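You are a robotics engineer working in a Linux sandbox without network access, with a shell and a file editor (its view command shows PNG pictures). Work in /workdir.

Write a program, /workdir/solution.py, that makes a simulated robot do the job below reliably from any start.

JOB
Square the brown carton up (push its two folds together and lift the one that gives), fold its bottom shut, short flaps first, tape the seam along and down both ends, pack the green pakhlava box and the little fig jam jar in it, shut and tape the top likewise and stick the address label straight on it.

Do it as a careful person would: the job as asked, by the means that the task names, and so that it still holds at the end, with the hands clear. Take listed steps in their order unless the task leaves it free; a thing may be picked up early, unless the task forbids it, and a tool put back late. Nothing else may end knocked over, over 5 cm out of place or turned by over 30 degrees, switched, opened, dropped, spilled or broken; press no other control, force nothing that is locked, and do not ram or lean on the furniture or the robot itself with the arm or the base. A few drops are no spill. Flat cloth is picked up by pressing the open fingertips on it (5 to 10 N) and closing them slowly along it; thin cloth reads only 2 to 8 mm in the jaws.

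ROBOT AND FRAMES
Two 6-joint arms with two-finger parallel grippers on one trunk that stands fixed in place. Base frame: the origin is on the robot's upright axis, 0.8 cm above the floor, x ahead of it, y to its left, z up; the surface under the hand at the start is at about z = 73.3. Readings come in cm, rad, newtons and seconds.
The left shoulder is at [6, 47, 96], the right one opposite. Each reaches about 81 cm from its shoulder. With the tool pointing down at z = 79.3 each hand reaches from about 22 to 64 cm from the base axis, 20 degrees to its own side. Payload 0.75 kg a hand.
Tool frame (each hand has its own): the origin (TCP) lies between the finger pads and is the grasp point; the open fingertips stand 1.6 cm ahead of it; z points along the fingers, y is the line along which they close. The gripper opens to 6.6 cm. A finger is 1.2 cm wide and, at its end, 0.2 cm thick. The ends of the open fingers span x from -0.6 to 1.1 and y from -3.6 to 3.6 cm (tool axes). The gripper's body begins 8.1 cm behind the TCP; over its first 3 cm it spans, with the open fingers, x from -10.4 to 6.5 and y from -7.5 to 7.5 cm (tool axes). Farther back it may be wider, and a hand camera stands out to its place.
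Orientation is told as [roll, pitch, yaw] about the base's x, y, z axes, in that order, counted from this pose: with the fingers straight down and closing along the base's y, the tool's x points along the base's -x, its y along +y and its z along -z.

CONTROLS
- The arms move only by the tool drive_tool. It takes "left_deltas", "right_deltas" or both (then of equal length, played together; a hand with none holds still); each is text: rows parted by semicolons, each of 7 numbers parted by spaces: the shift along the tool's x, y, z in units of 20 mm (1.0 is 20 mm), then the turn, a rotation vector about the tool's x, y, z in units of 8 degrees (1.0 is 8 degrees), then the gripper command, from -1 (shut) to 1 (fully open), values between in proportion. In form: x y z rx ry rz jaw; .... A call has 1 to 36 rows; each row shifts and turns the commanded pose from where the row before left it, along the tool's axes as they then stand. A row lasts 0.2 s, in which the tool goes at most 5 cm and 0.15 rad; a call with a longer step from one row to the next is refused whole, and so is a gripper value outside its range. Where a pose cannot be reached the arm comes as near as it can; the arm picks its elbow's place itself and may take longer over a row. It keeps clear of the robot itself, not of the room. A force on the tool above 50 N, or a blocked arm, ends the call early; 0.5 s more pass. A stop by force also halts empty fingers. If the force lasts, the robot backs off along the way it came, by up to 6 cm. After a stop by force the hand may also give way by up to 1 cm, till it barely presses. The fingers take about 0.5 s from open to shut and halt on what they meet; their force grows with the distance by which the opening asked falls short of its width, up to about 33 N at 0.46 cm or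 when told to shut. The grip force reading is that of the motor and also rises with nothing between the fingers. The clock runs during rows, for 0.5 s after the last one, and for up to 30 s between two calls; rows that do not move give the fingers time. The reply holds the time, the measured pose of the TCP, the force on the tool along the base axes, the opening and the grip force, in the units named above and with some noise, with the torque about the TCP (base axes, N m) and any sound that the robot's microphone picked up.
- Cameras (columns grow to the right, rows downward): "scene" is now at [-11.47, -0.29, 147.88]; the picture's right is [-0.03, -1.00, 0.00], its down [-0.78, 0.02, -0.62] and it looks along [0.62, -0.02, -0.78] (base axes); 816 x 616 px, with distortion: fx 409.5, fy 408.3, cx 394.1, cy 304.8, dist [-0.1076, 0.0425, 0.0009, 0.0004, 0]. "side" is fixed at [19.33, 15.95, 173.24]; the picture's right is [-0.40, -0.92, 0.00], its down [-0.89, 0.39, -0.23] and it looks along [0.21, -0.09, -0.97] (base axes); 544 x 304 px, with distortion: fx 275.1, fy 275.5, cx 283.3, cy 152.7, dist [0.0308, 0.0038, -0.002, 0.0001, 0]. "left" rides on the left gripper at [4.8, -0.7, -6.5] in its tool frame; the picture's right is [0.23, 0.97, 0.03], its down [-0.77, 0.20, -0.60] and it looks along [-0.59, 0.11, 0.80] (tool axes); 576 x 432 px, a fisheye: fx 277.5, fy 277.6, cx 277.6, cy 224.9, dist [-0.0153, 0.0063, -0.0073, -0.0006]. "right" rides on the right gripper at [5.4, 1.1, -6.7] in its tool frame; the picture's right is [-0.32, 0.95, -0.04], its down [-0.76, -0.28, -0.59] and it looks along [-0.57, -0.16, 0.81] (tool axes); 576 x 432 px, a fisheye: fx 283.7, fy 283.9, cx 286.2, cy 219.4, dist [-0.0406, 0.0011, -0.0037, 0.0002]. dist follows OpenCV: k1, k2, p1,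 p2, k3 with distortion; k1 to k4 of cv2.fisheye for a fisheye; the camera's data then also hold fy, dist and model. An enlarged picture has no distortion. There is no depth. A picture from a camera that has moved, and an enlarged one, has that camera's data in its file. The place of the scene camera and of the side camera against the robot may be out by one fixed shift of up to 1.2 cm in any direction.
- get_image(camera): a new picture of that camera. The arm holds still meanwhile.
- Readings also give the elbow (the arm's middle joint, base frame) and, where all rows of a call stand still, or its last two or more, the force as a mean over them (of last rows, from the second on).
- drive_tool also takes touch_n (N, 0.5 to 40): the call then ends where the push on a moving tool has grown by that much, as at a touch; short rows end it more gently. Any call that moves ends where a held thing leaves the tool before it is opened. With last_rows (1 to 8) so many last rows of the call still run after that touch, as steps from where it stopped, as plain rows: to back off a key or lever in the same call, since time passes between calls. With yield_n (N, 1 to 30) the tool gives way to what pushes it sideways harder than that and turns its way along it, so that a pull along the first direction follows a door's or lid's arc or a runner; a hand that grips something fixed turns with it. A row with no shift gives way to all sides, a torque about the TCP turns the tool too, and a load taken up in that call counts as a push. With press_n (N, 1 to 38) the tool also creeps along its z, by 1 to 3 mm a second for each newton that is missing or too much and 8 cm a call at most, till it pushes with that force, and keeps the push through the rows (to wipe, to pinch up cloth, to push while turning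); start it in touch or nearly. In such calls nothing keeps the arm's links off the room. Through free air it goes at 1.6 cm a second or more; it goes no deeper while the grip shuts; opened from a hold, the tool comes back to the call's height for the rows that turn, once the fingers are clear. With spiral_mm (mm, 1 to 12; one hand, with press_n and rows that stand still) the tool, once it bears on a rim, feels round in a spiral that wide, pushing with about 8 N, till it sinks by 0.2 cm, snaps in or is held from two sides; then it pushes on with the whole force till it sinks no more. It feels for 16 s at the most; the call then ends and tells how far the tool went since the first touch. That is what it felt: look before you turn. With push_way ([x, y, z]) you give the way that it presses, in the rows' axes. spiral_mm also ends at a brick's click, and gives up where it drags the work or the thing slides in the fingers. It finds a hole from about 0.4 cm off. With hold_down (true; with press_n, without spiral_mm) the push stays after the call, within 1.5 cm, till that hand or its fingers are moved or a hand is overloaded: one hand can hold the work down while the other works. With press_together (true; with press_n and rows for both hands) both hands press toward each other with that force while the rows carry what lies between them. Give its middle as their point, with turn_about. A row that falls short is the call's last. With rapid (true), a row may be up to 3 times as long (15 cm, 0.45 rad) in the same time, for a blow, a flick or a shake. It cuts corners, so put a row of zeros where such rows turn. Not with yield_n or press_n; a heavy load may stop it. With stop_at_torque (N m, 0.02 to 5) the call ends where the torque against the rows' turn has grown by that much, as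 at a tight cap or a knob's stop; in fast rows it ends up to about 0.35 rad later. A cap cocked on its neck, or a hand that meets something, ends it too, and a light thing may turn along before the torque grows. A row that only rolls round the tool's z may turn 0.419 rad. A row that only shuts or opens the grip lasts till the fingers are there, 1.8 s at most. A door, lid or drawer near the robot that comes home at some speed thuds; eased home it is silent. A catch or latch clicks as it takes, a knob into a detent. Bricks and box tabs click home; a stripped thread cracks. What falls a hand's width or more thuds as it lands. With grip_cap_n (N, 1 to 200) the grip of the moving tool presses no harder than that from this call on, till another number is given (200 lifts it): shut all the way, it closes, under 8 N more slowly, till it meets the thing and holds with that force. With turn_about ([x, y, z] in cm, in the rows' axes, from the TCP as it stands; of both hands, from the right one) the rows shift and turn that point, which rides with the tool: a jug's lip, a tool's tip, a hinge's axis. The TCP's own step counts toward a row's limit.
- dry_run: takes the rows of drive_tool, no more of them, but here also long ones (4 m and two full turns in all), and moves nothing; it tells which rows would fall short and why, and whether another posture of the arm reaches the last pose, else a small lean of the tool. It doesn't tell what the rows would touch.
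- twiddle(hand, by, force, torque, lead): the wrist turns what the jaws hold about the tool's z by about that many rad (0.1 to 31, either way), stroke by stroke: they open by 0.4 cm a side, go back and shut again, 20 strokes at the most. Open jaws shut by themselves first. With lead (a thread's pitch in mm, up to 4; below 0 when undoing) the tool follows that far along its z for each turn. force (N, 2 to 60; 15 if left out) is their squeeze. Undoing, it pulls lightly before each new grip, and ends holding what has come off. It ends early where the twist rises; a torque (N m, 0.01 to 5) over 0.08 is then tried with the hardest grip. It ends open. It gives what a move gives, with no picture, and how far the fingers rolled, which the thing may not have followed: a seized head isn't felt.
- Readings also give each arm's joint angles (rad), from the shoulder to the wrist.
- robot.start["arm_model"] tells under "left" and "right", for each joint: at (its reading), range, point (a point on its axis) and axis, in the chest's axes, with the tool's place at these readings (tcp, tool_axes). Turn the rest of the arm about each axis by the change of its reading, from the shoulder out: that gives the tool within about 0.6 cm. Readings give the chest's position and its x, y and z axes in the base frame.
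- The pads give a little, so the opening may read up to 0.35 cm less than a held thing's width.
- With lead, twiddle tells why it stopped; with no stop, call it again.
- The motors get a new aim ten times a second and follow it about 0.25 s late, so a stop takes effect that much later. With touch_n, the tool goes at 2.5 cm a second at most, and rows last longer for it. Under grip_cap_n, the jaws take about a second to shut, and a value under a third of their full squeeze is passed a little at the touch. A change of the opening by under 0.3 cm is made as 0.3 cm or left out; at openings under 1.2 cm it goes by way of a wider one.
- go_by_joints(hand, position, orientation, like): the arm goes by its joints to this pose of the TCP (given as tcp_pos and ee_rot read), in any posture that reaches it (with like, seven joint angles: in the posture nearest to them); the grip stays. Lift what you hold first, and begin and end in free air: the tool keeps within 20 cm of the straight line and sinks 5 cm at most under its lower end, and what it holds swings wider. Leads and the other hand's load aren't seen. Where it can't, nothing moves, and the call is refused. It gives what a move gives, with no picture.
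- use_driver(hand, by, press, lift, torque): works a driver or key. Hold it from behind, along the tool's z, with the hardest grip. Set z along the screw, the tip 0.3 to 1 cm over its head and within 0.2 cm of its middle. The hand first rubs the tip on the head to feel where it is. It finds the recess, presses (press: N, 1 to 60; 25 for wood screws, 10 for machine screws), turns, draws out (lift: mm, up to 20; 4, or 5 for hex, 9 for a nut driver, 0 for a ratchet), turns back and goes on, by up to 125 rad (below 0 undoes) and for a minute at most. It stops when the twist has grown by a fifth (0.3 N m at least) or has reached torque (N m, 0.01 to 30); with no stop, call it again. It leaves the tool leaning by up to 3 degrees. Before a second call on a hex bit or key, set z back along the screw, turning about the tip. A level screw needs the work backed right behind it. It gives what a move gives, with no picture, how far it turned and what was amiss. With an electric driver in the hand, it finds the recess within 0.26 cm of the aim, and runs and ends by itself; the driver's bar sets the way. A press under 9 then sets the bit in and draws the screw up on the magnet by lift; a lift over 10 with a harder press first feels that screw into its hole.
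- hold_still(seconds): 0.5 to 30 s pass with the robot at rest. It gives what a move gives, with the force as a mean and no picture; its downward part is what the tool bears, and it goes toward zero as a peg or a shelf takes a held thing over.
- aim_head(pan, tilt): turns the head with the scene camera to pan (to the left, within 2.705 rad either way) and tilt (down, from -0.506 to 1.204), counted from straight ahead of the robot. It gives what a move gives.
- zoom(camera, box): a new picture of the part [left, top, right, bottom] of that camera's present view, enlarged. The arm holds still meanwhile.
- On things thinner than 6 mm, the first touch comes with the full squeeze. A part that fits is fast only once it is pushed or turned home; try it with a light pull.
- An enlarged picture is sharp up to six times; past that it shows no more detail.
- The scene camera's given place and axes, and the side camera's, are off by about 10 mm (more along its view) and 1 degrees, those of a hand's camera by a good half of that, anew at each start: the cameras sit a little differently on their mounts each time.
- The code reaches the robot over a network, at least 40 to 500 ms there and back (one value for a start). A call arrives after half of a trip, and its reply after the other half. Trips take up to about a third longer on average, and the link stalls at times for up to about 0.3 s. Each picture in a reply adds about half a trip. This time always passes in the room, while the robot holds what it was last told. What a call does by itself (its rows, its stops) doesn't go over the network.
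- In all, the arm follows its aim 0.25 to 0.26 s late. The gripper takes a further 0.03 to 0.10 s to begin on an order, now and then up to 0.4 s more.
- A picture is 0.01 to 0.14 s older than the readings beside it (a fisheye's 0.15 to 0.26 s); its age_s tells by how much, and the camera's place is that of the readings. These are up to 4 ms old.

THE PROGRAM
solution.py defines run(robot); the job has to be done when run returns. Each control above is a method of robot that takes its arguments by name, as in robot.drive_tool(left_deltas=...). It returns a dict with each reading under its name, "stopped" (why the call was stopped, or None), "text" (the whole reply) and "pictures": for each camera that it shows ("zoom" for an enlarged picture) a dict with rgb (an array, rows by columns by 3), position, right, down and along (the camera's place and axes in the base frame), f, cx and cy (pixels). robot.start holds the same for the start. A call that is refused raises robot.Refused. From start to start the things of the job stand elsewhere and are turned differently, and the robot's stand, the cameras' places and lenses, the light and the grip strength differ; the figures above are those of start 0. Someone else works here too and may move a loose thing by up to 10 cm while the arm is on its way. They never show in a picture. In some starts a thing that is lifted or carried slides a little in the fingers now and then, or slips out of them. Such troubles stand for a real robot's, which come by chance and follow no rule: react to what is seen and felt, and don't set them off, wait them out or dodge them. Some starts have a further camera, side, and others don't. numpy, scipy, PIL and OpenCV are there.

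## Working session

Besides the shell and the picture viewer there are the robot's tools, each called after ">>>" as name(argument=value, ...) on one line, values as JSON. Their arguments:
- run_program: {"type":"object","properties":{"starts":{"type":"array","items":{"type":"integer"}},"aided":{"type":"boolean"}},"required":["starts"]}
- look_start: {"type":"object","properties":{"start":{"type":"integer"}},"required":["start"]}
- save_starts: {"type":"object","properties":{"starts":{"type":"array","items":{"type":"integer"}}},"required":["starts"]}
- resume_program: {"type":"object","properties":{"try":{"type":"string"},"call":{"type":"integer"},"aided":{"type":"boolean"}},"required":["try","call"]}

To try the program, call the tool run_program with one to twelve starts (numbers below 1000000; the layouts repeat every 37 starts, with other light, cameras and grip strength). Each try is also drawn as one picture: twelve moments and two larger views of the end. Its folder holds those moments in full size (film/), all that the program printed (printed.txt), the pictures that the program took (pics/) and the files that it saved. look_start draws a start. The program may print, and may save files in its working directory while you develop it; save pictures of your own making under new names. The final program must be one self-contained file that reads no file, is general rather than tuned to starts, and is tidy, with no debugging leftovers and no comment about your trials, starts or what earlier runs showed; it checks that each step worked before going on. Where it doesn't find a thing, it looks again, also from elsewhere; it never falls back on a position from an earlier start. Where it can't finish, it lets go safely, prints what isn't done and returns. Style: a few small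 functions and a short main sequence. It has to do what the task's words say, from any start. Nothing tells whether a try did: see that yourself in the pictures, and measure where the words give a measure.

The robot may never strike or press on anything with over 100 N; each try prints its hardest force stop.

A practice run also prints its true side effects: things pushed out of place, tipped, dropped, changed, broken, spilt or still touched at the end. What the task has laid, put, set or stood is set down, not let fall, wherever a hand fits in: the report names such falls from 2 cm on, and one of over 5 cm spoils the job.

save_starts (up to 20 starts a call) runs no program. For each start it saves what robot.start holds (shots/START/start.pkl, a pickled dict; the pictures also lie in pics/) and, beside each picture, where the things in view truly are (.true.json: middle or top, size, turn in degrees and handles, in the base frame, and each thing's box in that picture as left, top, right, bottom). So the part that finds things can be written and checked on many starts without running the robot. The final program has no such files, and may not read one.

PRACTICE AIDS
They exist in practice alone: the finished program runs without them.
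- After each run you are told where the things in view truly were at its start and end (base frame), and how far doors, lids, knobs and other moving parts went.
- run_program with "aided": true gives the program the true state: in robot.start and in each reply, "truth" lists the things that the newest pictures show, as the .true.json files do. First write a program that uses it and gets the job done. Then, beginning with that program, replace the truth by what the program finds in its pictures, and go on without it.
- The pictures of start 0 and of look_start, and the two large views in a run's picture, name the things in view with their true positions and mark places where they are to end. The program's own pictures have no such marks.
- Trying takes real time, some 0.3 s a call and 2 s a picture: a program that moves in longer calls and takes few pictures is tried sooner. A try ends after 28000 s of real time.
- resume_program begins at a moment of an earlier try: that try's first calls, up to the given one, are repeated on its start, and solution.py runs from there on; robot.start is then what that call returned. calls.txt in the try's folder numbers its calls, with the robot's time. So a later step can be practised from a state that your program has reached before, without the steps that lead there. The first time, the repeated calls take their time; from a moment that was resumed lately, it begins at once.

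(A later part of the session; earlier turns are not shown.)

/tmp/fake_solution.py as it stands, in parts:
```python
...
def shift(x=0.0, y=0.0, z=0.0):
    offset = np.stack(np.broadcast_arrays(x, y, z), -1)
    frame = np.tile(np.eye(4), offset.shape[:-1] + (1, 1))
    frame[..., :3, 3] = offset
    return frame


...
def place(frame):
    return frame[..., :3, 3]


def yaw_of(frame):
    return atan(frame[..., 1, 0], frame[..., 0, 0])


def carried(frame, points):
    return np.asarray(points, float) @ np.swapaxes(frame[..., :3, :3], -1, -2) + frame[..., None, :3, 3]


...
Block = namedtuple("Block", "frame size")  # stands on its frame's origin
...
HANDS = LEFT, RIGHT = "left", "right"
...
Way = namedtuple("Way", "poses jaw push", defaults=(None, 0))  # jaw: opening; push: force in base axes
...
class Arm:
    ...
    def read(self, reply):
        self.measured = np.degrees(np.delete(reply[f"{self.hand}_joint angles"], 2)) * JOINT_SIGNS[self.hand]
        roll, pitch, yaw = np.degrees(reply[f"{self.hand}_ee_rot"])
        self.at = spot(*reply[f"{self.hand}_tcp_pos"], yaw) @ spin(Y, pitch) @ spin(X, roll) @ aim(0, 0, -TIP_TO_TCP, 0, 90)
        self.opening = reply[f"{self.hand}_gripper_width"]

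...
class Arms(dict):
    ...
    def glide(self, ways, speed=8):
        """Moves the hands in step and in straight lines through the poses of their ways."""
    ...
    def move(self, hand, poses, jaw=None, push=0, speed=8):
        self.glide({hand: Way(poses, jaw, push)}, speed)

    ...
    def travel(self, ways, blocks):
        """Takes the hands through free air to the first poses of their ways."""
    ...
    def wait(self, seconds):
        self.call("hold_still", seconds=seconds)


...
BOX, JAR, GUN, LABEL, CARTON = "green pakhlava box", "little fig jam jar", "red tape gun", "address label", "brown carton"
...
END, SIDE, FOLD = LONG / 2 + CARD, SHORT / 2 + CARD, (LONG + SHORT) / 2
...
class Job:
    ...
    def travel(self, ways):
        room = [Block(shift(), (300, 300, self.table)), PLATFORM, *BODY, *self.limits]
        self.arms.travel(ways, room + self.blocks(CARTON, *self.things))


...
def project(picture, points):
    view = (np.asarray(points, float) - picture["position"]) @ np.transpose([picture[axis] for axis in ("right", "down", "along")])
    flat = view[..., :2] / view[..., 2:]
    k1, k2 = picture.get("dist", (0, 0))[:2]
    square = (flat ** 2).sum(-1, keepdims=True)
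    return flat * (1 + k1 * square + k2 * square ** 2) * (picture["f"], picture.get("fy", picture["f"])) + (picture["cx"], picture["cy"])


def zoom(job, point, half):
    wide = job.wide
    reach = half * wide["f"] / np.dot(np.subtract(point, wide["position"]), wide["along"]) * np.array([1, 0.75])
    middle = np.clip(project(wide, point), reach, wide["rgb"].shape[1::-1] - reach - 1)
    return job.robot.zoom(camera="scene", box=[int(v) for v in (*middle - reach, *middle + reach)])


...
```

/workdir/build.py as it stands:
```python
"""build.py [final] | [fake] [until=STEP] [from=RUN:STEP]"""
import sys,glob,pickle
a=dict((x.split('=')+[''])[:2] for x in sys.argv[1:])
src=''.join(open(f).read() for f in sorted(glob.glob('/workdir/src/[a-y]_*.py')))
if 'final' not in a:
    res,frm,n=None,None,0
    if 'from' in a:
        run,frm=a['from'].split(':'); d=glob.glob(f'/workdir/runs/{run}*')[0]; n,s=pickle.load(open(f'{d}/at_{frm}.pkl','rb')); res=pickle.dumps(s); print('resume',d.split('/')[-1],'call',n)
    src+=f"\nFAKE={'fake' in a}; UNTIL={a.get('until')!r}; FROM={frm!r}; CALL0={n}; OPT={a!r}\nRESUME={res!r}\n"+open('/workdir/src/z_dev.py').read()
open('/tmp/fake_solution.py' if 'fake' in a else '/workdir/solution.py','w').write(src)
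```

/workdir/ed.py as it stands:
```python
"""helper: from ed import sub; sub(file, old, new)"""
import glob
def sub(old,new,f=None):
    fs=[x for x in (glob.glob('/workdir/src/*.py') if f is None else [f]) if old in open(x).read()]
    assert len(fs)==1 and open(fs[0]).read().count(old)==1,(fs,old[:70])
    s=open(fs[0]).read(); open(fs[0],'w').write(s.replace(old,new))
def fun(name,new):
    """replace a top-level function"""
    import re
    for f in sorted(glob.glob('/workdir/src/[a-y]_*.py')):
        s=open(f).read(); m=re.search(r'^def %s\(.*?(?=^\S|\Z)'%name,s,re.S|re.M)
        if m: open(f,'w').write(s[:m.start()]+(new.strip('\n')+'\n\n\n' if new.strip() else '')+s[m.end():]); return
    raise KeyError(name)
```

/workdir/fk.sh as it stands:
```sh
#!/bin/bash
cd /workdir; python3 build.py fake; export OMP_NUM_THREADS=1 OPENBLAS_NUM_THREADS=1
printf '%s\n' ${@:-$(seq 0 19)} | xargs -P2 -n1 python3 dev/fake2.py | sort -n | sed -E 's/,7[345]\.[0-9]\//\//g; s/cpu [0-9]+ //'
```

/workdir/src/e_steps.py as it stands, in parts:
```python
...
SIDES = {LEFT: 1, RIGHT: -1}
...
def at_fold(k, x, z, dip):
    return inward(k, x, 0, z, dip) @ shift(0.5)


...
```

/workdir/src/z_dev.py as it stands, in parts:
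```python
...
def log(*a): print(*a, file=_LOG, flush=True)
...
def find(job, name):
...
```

```bash
cd /workdir; for s in 3 0 6; do echo == $s; sed -n '/STEP square/,/STEP t1/p' runs/054_start$s/log.txt | grep -v rooms | cut -c1-170 | head -12; done; sed -n '/STEP room/,/STEP square/p' runs/054_start0/log.txt | cut -c1-150; grep -c settle runs/054*/log.txt; head -14 runs/022_start3/log.txt | cut -c1-150
```

```text
== 3
STEP square 33 t=34
  34 CARTON 41.4,-18.8,74.2/-72 d 0.0,0.0,0.0/0 z0.1 tilt 0 wl=2
  . 35 travel:350 l e=-0.3,-0.1,-0.1 r0 F=-4,6,1 w3.0 r e=0.1,-0.0,0.1 r0 F=-8,-1,0 w2.9
  36 CARTON 41.4,-18.8,74.2/-72 d 0.0,0.0,0.0/0 z0.1 tilt 0 wl=2
  . 37 square_up:616 l e=-0.2,-0.1,0.6 r1 F=-6,9,18 w2.9 r e=-0.1,0.1,0.0 r0 F=1,0,4 w2.9
  . 38 square_up:619 r e=0.1,-0.3,0.1 r0 F=-7,-2,2 w2.9
  . 39 square_up:629 l e=0.6,0.3,0.6 r1 F=-10,20,16 w3.0 r e=-0.3,0.0,0.0 r1 F=4,-4,-5 w2.9
  . 40 square_up:629 l e=0.0,0.0,0.0 r0 F=4,-2,3 w3.0 r e=0.0,0.0,0.0 r0 F=2,-2,0 w2.9 stopped in row 11 (left hand): the force on the tool passed its limit at 55 N (the 
FAILED square Trouble('the move was cut short: stopped in row 11 (left hand): the force on the tool passed its limit at 55 N (the readings are from after the stop); the c
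  END z3.9 tilt 20 wl=2 [('green pakhla', [34.1, 31.5, 75.9], -30.0, 0), ('little fig j', [32.5, 20.8, 76.7], -97.0, 0), ('address labe', [51.8, 21.5, 81.7], -56.0, 0)]
== 0
STEP square 33 t=48
  34 CARTON 45.3,-14.4,73.2/-80 d 0.0,0.0,0.0/-0 z0.2 tilt 0 wl=2
  . 35 travel:350 l e=-0.2,-0.2,-0.0 r0 F=-7,6,0 w3.0 r e=0.0,-0.1,0.1 r0 F=-8,-3,-0 w2.9
  36 CARTON 45.3,-14.4,73.2/-80 d 0.0,0.0,0.0/-0 z0.2 tilt 0 wl=2
  . 37 square_up:616 l e=-0.1,0.1,0.5 r1 F=-8,10,14 w3.1 r e=-0.0,-0.1,-0.1 r0 F=0,-0,4 w2.9
  . 38 square_up:619 r e=0.9,-2.8,0.3 r2 F=-4,-12,13 w2.9
  . 39 square_up:629 l e=0.9,0.5,0.4 r1 F=-11,16,10 w3.0 r e=-0.2,-0.4,-0.3 r1 F=1,-6,-6 w2.9
  . 40 square_up:629 l e=0.0,0.0,0.0 r0 F=-7,13,4 w3.0 r e=0.0,0.0,0.0 r0 F=1,-7,3 w2.9 stopped in row 15 (right hand): the arm was blocked (hand on something outside); t
FAILED square Trouble('the move was cut short: stopped in row 15 (right hand): the arm was blocked (hand on something outside); the commanded pose is now the measured one
  END z4.8 tilt 25 tf=0 tl=0 wl=2 [('green pakhla', [37.1, 32.1, 75.0], 0.0, 0), ('little fig j', [39.6, 20.7, 75.6], -108.0, 0), ('address labe', [54.5, 27.6, 80.8], -91
== 6
STEP square 23 t=17
  24 CARTON 50.7,-13.0,73.2/-79 d 0.0,0.0,0.0/-0 z0.2 tilt 0 wl=2
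  . 25 travel:350 l e=-0.1,-0.1,-0.0 r0 F=-10,6,2 w3.0 r e=0.0,0.1,0.0 r0 F=-10,-2,1 w3.0
  26 CARTON 50.7,-13.0,73.2/-79 d 0.0,0.0,0.0/-0 z0.2 tilt 0 wl=2
  . 27 square_up:616 l e=0.1,0.1,0.7 r0 F=-11,9,12 w2.9 r e=-0.0,-0.0,0.1 r0 F=1,0,3 w3.0
  . 28 square_up:619 r e=0.3,-1.1,0.1 r1 F=-8,-4,4 w3.0
  . 29 square_up:629 l e=0.8,0.5,0.6 r1 F=-11,13,10 w2.9 r e=-0.7,0.5,-0.3 r1 F=2,-2,-5 w3.0
  . 30 square_up:629 l e=0.1,0.1,0.3 r0 F=-10,10,4 w3.0 r e=-0.1,0.3,-0.1 r1 F=3,1,-6 w3.0
STEP lock 30 t=30
  . 31 lock_square:637 l e=-0.1,0.1,-0.1 r0 F=-11,10,-1 w6.0
  . 32 lock_square:638 l e=-0.9,0.8,-3.1 r4 F=1,-2,3 w6.0
  . 33 lock_square:639 r e=0.1,-0.1,-0.1 r0 F=1,1,-5 w0.0
STEP room 23 t=24
  24 red tape gun 48.4,-41.6,73.2/11 0
  . 25 travel:350 r e=0.0,0.1,-0.1 r0 F=5,1,-3 w5.6
  26 red tape gun 48.4,-41.6,73.2/11 0
  . 27 take_gun:735 r e=0.0,0.2,-0.0 r0 F=-5,0,5 w5.6
  . 28 grip:368 r e=0.1,0.2,-0.1 r1 F=-5,-1,3 w2.3
  . 29 rise:590 r e=-0.1,-0.1,-0.2 r0 F=1,-0,-12 w2.2
  . 30 travel:350 r e=-0.0,0.1,0.1 r0 F=-1,-0,-11 w2.2
  . 31 lay_gun_down:746 r e=0.0,-0.0,0.1 r0 F=-5,0,4 w2.2
  . 32 grip:368 r e=0.1,-0.1,0.0 r0 F=-3,1,1 w5.0
  . 33 rise:590 r e=0.1,0.3,-0.1 r0 F=6,-0,-5 w5.0
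STEP square 33 t=48
runs/054_start0/log.txt:4
runs/054_start3/log.txt:4
runs/054_start6/log.txt:4
2  l p 33.3,6.3,88.1 e 0.1,-0.2,0.6 F 1,-1,4 w 2.93
2  r p 47.8,-39.1,90.4 e -0.4,0.3,0.0 F -8,-1,0 w 2.93
3  l p 34.1,3.9,76.1 e 0.0,0.3,0.7 F -10,15,14 w 2.91
3  r p 48.3,-38.3,76.6 e 0.3,0.7,0.7 F -3,1,10 w 2.89
4  r p 46.3,-33.1,75.8 e 0.2,0.2,-0.2 F 8,0,1 w 2.93
  5 TRUTH slid 37.9,-7.4,74.5 -73.0 1 wb=178 wl=2
6  l p 34.2,3.9,76.1 e 0.0,1.7,-0.6 F -14,26,15 w 2.87
6  r p 45.7,-33.1,75.9 e 2.1,-4.1,-0.5 F 10,-17,-3 w 2.93
  7 TRUTH 2 38.1,-7.2,74.4 -72.0 0 wb=177 wl=2
8  l p 34.4,3.8,76.1 e 0.2,0.6,0.2 F -8,13,8 w 2.91
8  r p 45.9,-33.0,80.0 e 0.6,-1.4,-0.8 F 9,-5,-5 w 2.93
  9 TRUTH 20 38.2,-7.4,75.1 -72.0 3 wb=170 wl=9
10  l p 34.3,4.0,76.1 e 0.3,0.1,0.6 F -5,8,9 w 2.93
10  r p 41.8,-19.3,90.3 e 0.4,-0.1,0.2 F 6,0,4 w 2.93
```

```bash
cd /workdir && cat > dev/ds.py <<'E'
"""dataset helpers"""
import glob,pickle,sys,os
exec(''.join(open(f).read() for f in sorted(glob.glob('/workdir/src/[a-y]_*.py'))))
np.set_printoptions(precision=2,suppress=True,linewidth=200)
def rich(v):
    if isinstance(v, tuple) and len(v) == 3 and isinstance(v[0], str): return Block(*v[1:])
    if isinstance(v, dict): return {k: rich(x) for k, x in v.items()}
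    if isinstance(v, list): return [rich(x) for x in v]
    return v
def recs(d):
    d=glob.glob('/workdir/runs/'+d)[0] if not d.startswith('/') else d
    out=[]; f=open(d+'/rec.pkl','rb')
    while True:
        try: r=pickle.load(f)
        except EOFError: return out
        r['file']='%s/v%03d.jpg'%(d,r['n']); r['state']=rich(r['state']); out.append(r)
def pic(r): return {**r['pic'],'rgb':cv2.imread(r['file'])[...,::-1].copy()}
def rectify(c,frame,w,h,res):
    i,j=np.meshgrid(np.arange(int(w*res)),np.arange(int(h*res)))
    uv=project(c,carried(frame,np.stack([i/res-w/2,h/2-j/res,0*i],-1))).astype(np.float32)
    return cv2.remap(np.ascontiguousarray(c['rgb']),uv[...,0],uv[...,1],cv2.INTER_CUBIC)
def show(ims,cols,w=None,f='/workdir/m.png'):
    ims=[np.dstack([i]*3) if i.ndim==2 else i for i in ims]
    if w: ims=[cv2.resize(i,(w,int(w*i.shape[0]/i.shape[1])),interpolation=cv2.INTER_AREA) for i in ims]
    H,W=max(i.shape[0] for i in ims),max(i.shape[1] for i in ims); out=np.zeros((H*-(-len(ims)//cols),W*cols,3),np.uint8)
    for k,i in enumerate(ims): out[k//cols*H:,k%cols*W:][:i.shape[0],:i.shape[1]]=i
    cv2.imwrite(f,out[...,::-1])
def F(v, n=1): return ','.join('%.*f' % (n, x) for x in v)
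def FF(T): return F(place(T)) + '/%.0f' % yaw_of(T)
E
cat > /tmp/t.py <<'E'
exec(open('/workdir/dev/ds.py').read())
ims=[]
for s in(3,6):
    r=[r for r in recs(f'054_start{s}') if r['kind']==CARTON][0]; C=r['state']['job']['carton']
    ims.append(rectify(pic(r),C@shift(z=1),42,29,21))
show(ims,2)
E
python3 /tmp/t.py
```

```text
(no output)
```

View /workdir/m.png

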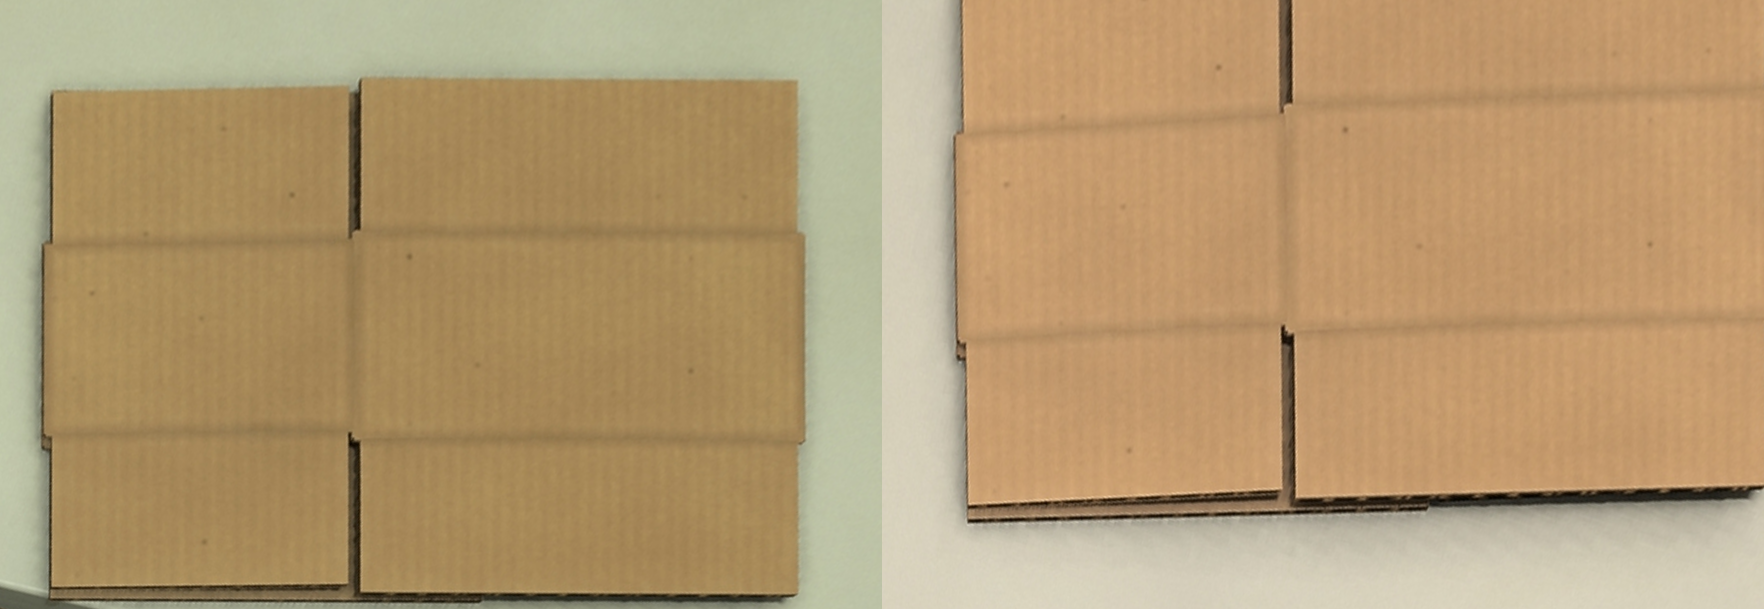

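```bash
cd /workdir
python3 - <<'E'
s=open('/workdir/build.py').read()
s=s.replace("open('/workdir/src/z_dev.py').read()","open('/workdir/src/z_dev.py').read()+(open('/workdir/'+a['x']).read() if 'x' in a else '')")
open('/workdir/build.py','w').write(s)
E
cat > dev/x1.py <<'E'
def sweep(job):
    A=job.arms
    for dl,dr,dz,jaw,N in [(62,62,.1,3,18),(62,62,.1,0,18),(62,62,.4,0,18),(62,50,.1,0,18),(62,50,.35,0,18),(68,50,.1,0,18),(56,50,.1,0,18),(80,50,.1,0,18),(68,62,.4,0,18),(56,62,.4,0,18),(62,56,.25,3,18),(62,56,.25,0,12),(62,56,.25,0,22),(62,42,.05,0,18),(66,56,.25,1.2,18)]:
        flat=find(job,CARTON); D={LEFT:dl,RIGHT:dr}
        P=lambda h,gap,z:flat@at_fold(SIDES[h],-SIDES[h]*(FOLD+gap),z,D[h])
        job.travel({h:Way(P(h,1.5,3),jaw) for h in HANDS})
        A.glide({h:Way(P(h,1.5,-.4)) for h in HANDS},5)
        z={h:place(inv(flat)@A[h].at@shift(-.5))[Z] for h in HANDS}
        A.glide({LEFT:Way(P(LEFT,np.array([1.5,0,0]),z[LEFT]+np.array([.15,.15,-.2]))),RIGHT:Way(P(RIGHT,np.array([1.5,.8,.8]),z[RIGHT]+dz))},4)
        A.move(RIGHT,P(RIGHT,-.5,z[RIGHT]+dz),speed=4)
        got=[place(inv(flat)@A[h].at@shift(-.5))[Z]-z[h] for h in HANDS]
        u=flat[:3,X]
        def sq(up,n): A.glide({LEFT:Way(P(LEFT,np.zeros(3),z[LEFT]-.2),None,n*u*.8),RIGHT:Way(P(RIGHT,0,z[RIGHT]+dz+np.array(up)),None,-n*u)},4)
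        sq([0,0,1.5],N); th=[]
        for i in range(2):
            A.wait(1); zoom(job,place(flat),24); th.append([t['now'] for n,t in job.robot.truth.items() if n.endswith(('left wall','right wall'))][0])
        p=[place(inv(flat)@A[h].at@shift(-.5)) for h in HANDS]
        log('X',dl,dr,dz,jaw,N,'touch',F(z.values(),2),'got',F(got,2),'th',th,'tilt',job.robot.truth[CARTON]['tilt'],'L',F(p[0]),'R',F(p[1]))
        sq([.2,.2,.2],3); A.glide({h:Way(P(h,np.array([2,2]),z[h]+np.array([.4,3]))) for h in HANDS})
STEPS=STEPS[:1]+[('sweep',sweep)]
E
python3 build.py x=dev/x1.py
```

```text
(no output)
```

>>> run_program(starts=[3,6], aided=true)

```text
start 3: the program ran to its end; ended at 211 s after 204 calls; force stops 0; side effects: none; picture: runs/055_start3/film.png
truly, at the start (base frame, cm): brown carton middle [39.1, -11.7, 74.3], turned -72.0 degrees; green pakhlava box middle [34.1, 31.5, 75.9], turned -30.0 degrees; brown carton inside top [34.8, -13.1, 82.0], turned -72.0 degrees; little fig jam jar middle [32.5, 20.8, 76.7], turned -97.0 degrees; address label middle [51.8, 21.5, 81.7], turned -56.0 degrees; brown carton left bottom flap middle [29.9, -10.9, 75.0], turned to 0.0 degrees (shut 90.0, open 0.0); brown carton left wall middle [38.0, -8.4, 75.0], turned to 2.0 degrees (shut 90.0, open 0.0); brown carton front bottom flap middle [30.6, -14.4, 74.3], turned to 0.0 degrees (shut 90.0, open 0.0); brown carton left top flap middle [46.1, -5.8, 75.0], turned to 0.0 degrees (shut 90.0, open 0.0); brown carton front top flap middle [47.5, -9.0, 74.3], turned to 0.0 degrees (shut 90.0, open 0.0); brown carton back bottom flap middle [35.2, -28.7, 75.2], turned to 0.0 degrees (shut 90.0, open 0.0); brown carton back wall middle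 [43.6, -26.0, 75.2], turned to 178.0 degrees (shut 90.0, open 0.0); label feeder middle [54.0, 22.9, 77.9], turned -56.0 degrees; brown carton back top flap middle [52.1, -23.3, 75.2], turned to 0.0 degrees (shut 90.0, open 0.0)
truly, at the end (base frame, cm): brown carton middle [37.2, -7.2, 74.3], turned -80.0 degrees; green pakhlava box middle [34.1, 31.5, 75.9], turned -30.0 degrees; brown carton inside top [32.8, -8.0, 82.0], turned -80.0 degrees; little fig jam jar middle [32.5, 20.8, 76.7], turned -97.0 degrees; address label middle [51.8, 21.5, 81.7], turned -56.0 degrees; brown carton left wall middle [36.6, -3.7, 75.0], turned to 2.0 degrees (shut 90.0, open 0.0); brown carton right wall middle [40.5, -25.4, 74.6], turned to 2.0 degrees (shut 90.0, open 0.0); brown carton left top flap middle [45.0, -2.2, 75.0], turned to 0.0 degrees (shut 90.0, open 0.0); brown carton left bottom flap middle [28.2, -5.2, 75.0], turned to 0.0 degrees (shut 90.0, open 0.0); brown carton right bottom flap middle [32.1, -26.9, 74.6], turned to -0.0 degrees (shut 90.0, open 0.0); brown carton right top flap middle [48.9, -23.9, 74.6], turned to -0.0 degrees (shut 90.0, open 0.0); brown carton back wall middle [39.9, -22.0, 75.2], turned to 178.0 degrees (shut 90.0, open 0.0); red tape gun middle [52.3, -49.9, 77.1], turned 33.0 degrees; brown carton back bottom flap middle [31.1, -23.5, 75.2], turned to 0.0 degrees (shut 90.0, open 0.0); brown carton front top flap middle [46.0, -5.6, 74.3], turned to 0.0 degrees (shut 90.0, open 0.0); brown carton front bottom flap middle [28.5, -8.8, 74.3], turned to 0.0 degrees (shut 90.0, open 0.0)
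truly, parts that move: brown carton left bottom flap turns from 90 (shut) to 0 (open) degrees: 0 at the start, 0 to 0 on the way, 0 at the end; brown carton left wall turns from 90 (shut) to 0 (open) degrees: 2 at the start, 2 to 9.5 on the way, 2 at the end; brown carton front bottom flap turns from 90 (shut) to 0 (open) degrees: 0 at the start, 0 to 0 on the way, 0 at the end; brown carton left top flap turns from 90 (shut) to 0 (open) degrees: 0 at the start, 0 to 0 on the way, 0 at the end; brown carton front top flap turns from 90 (shut) to 0 (open) degrees: 0 at the start, 0 to 0 on the way, 0 at the end; brown carton back bottom flap turns from 90 (shut) to 0 (open) degrees: 0 at the start, 0 to 0 on the way, 0 at the end; brown carton back wall turns from 90 (shut) to 0 (open) degrees: 178 at the start, 170.5 to 178 on the way, 178 at the end; brown carton back top flap turns from 90 (shut) to 0 (open) degrees: 0 at the start, 0 to 0.1 on the way, 0.1 at the end

start 6: the program ran to its end; ended at 214 s after 204 calls; force stops 0; side effects: none; picture: runs/055_start6/film.png
truly, at the start (base frame, cm): brown carton middle [49.3, -5.6, 73.4], turned -79.0 degrees; green pakhlava box middle [35.5, 30.1, 74.9], turned 38.0 degrees; brown carton inside top [44.9, -6.4, 81.1], turned -79.0 degrees; little fig jam jar middle [38.2, 18.6, 75.6], turned -108.0 degrees; address label middle [54.5, 25.2, 80.8], turned -97.0 degrees; brown carton left bottom flap middle [40.3, -3.8, 74.1], turned to 0.0 degrees (shut 90.0, open 0.0); brown carton front bottom flap middle [40.6, -7.3, 73.4], turned to 0.0 degrees (shut 90.0, open 0.0); label feeder middle [57.1, 24.9, 77.0], turned -97.0 degrees; brown carton back bottom flap middle [43.5,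 -22.0, 74.3], turned to 0.0 degrees (shut 90.0, open 0.0); brown carton left wall middle [48.7, -2.1, 74.1], turned to 2.0 degrees (shut 90.0, open 0.0); brown carton back wall middle [52.2, -20.3, 74.3], turned to 178.0 degrees (shut 90.0, open 0.0); brown carton left top flap middle [57.0, -0.5, 74.1], turned to 0.0 degrees (shut 90.0, open 0.0); brown carton front top flap middle [58.0, -3.9, 73.4], turned to 0.0 degrees (shut 90.0, open 0.0)
truly, at the end (base frame, cm): brown carton middle [46.1, -6.0, 73.4], turned -88.0 degrees; green pakhlava box middle [35.5, 30.1, 74.9], turned 38.0 degrees; brown carton inside top [41.7, -6.1, 81.1], turned -88.0 degrees; little fig jam jar middle [38.2, 18.6, 75.6], turned -108.0 degrees; address label middle [54.5, 25.2, 80.8], turned -97.0 degrees; brown carton left wall middle [46.0, -2.4, 74.1], turned to 2.0 degrees (shut 90.0, open 0.0); brown carton right wall middle [46.7, -24.5, 73.7], turned to 2.0 degrees (shut 90.0, open 0.0); brown carton left top flap middle [54.5, -2.2, 74.1], turned to 0.0 degrees (shut 90.0, open 0.0); brown carton right top flap middle [55.2, -24.2, 73.7], turned to 0.0 degrees (shut 90.0, open 0.0); brown carton left bottom flap middle [37.5, -2.7, 74.1], turned to 0.0 degrees (shut 90.0, open 0.0); brown carton right bottom flap middle [38.2, -24.7, 73.7], turned to 0.0 degrees (shut 90.0, open 0.0); brown carton back wall middle [46.6, -20.9, 74.3], turned to 178.0 degrees (shut 90.0, open 0.0); brown carton back top flap middle [55.5, -20.6, 74.3], turned to 0.0 degrees (shut 90.0, open 0.0); red tape gun middle [60.3, -45.5, 76.1], turned 17.0 degrees; brown carton front top flap middle [55.0, -5.7, 73.4], turned to 0.2 degrees (shut 90.0, open 0.0); brown carton front bottom flap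 middle [37.2, -6.2, 73.4], turned to 0.0 degrees (shut 90.0, open 0.0)
truly, parts that move: brown carton left bottom flap turns from 90 (shut) to 0 (open) degrees: 0 at the start, 0 to 0 on the way, 0 at the end; brown carton front bottom flap turns from 90 (shut) to 0 (open) degrees: 0 at the start, 0 to 0 on the way, 0 at the end; brown carton back bottom flap turns from 90 (shut) to 0 (open) degrees: 0 at the start, 0 to 0 on the way, 0 at the end; brown carton left wall turns from 90 (shut) to 0 (open) degrees: 2 at the start, 2 to 8.9 on the way, 2 at the end; brown carton back wall turns from 90 (shut) to 0 (open) degrees: 178 at the start, 171.2 to 178 on the way, 178 at the end; brown carton left top flap turns from 90 (shut) to 0 (open) degrees: 0 at the start, 0 to 0 on the way, 0 at the end; brown carton front top flap turns from 90 (shut) to 0 (open) degrees: 0 at the start, 0 to 0.2 on the way, 0.2 at the end; brown carton back top flap turns from 90 (shut) to 0 (open) degrees: 0 at the start, 0 to 0 on the way, 0 at the end
```

```bash
cd /workdir && grep -hE '^X|FAILED' runs/055_start*/log.txt | cut -c1-200
```

```text
X 62 62 0.1 3 18 touch 0.70,0.90 got 0.02,0.05 th [2.0, 2.0] tilt 0 L -16.4,-0.8,2.0 R 13.1,-0.6,2.8
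X 62 62 0.1 0 18 touch 0.63,0.37 got 0.06,0.10 th [2.1, 2.1] tilt 2 L -17.8,0.5,1.0 R 18.1,-0.6,2.2
X 62 62 0.4 0 18 touch 0.64,0.36 got 0.00,0.27 th [8.9, 8.9] tilt 0 L -17.5,0.7,1.3 R 17.9,-0.5,2.5
X 62 50 0.1 0 18 touch 0.66,0.52 got 0.01,0.09 th [9.2, 9.2] tilt 0 L -17.8,0.5,1.2 R 17.8,-0.7,2.5
X 62 50 0.35 0 18 touch 0.64,0.52 got 0.03,0.22 th [2.0, 2.0] tilt 0 L -16.4,-1.0,1.7 R 13.4,-1.4,2.6
X 68 50 0.1 0 18 touch 0.53,0.55 got 0.02,0.06 th [9.5, 9.5] tilt 0 L -18.1,0.6,0.6 R 18.1,-0.5,2.5
X 56 50 0.1 0 18 touch 0.82,0.52 got 0.00,0.06 th [8.2, 8.2] tilt 0 L -18.2,0.0,1.0 R 17.8,-0.7,2.3
X 80 50 0.1 0 18 touch 0.27,0.52 got 0.02,0.07 th [8.9, 9.0] tilt 0 L -17.9,0.9,0.4 R 18.3,-0.4,2.5
X 68 62 0.4 0 18 touch 0.48,0.35 got 0.05,0.25 th [8.2, 8.2] tilt 0 L -18.1,0.6,0.6 R 18.1,-0.8,2.3
X 56 62 0.4 0 18 touch 0.78,0.37 got 0.01,0.18 th [8.3, 8.3] tilt 0 L -18.1,0.1,1.1 R 17.8,-0.7,2.4
X 62 56 0.25 3 18 touch 0.70,0.46 got -0.01,0.12 th [2.1, 2.1] tilt 3 L -18.2,0.3,0.8 R 18.1,-0.6,2.3
X 62 56 0.25 0 12 touch 0.65,0.45 got 0.01,0.07 th [2.0, 2.0] tilt 2 L -18.3,0.5,0.8 R 18.0,-0.6,2.2
X 62 56 0.25 0 22 touch 0.63,0.42 got 0.02,0.09 th [8.7, 8.7] tilt 0 L -18.4,0.5,0.8 R 17.8,-0.7,2.4
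X 62 42 0.05 0 18 touch 0.63,0.58 got 0.03,0.08 th [2.0, 2.0] tilt 2 L -18.4,0.6,0.8 R 17.7,-0.6,2.4
X 66 56 0.25 1.2 18 touch 0.54,0.45 got 0.05,0.09 th [9.3, 9.4] tilt 0 L -18.3,0.2,0.6 R 18.0,-0.6,2.5
X 62 62 0.1 3 18 touch 0.70,0.73 got 0.06,0.07 th [8.0, 8.0] tilt 1 L -18.2,0.4,0.9 R 17.7,-0.6,2.4
X 62 62 0.1 0 18 touch 0.62,0.70 got 0.08,0.06 th [6.9, 6.9] tilt 0 L -18.1,0.4,0.7 R 17.8,-0.7,2.2
X 62 62 0.4 0 18 touch 0.59,0.72 got 0.12,0.31 th [8.2, 8.2] tilt 1 L -18.1,0.6,0.8 R 17.7,-0.9,2.6
X 62 50 0.1 0 18 touch 0.60,0.97 got 0.07,0.06 th [8.8, 8.8] tilt 0 L -18.1,0.4,0.7 R 17.8,-0.6,2.9
X 62 50 0.35 0 18 touch 0.58,0.98 got 0.10,0.21 th [2.0, 2.0] tilt 0 L -14.7,-3.1,1.1 R 12.6,-2.4,3.2
X 68 50 0.1 0 18 touch 0.62,0.95 got 0.05,0.08 th [8.4, 8.4] tilt 0 L -17.9,0.6,0.7 R 17.6,-0.6,2.8
X 56 50 0.1 0 18 touch 0.70,0.98 got 0.12,0.06 th [8.5, 8.6] tilt 0 L -18.2,0.1,0.8 R 17.9,-0.5,2.9
X 80 50 0.1 0 18 touch 0.16,0.99 got 0.03,0.02 th [8.1, 8.1] tilt 0 L -17.7,1.0,0.4 R 17.6,-0.8,2.8
X 68 62 0.4 0 18 touch 0.56,0.71 got 0.07,0.27 th [8.2, 8.2] tilt 1 L -17.9,0.7,0.8 R 17.6,-0.7,2.5
X 56 62 0.4 0 18 touch 0.65,0.71 got 0.07,0.10 th [2.0, 2.0] tilt 2 L -18.2,0.1,0.8 R 18.0,-0.7,2.4
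X 62 56 0.25 3 18 touch 0.69,0.86 got 0.05,0.05 th [7.8, 7.8] tilt 1 L -18.3,0.7,0.8 R 17.6,-0.7,2.6
X 62 56 0.25 0 12 touch 0.62,0.83 got 0.08,0.07 th [4.9, 4.9] tilt 1 L -18.1,0.4,0.7 R 17.8,-0.6,2.5
X 62 56 0.25 0 22 touch 0.61,0.86 got 0.06,0.05 th [8.4, 8.4] tilt 0 L -18.2,0.5,0.8 R 17.6,-0.7,2.8
X 62 42 0.05 0 18 touch 0.60,1.16 got 0.09,0.03 th [8.8, 8.9] tilt 0 L -18.2,0.5,0.7 R 17.6,-0.8,3.0
X 66 56 0.25 1.2 18 touch 0.54,0.86 got 0.07,0.04 th [8.6, 8.6] tilt 0 L -18.2,0.9,0.7 R 17.4,-0.8,2.8
```

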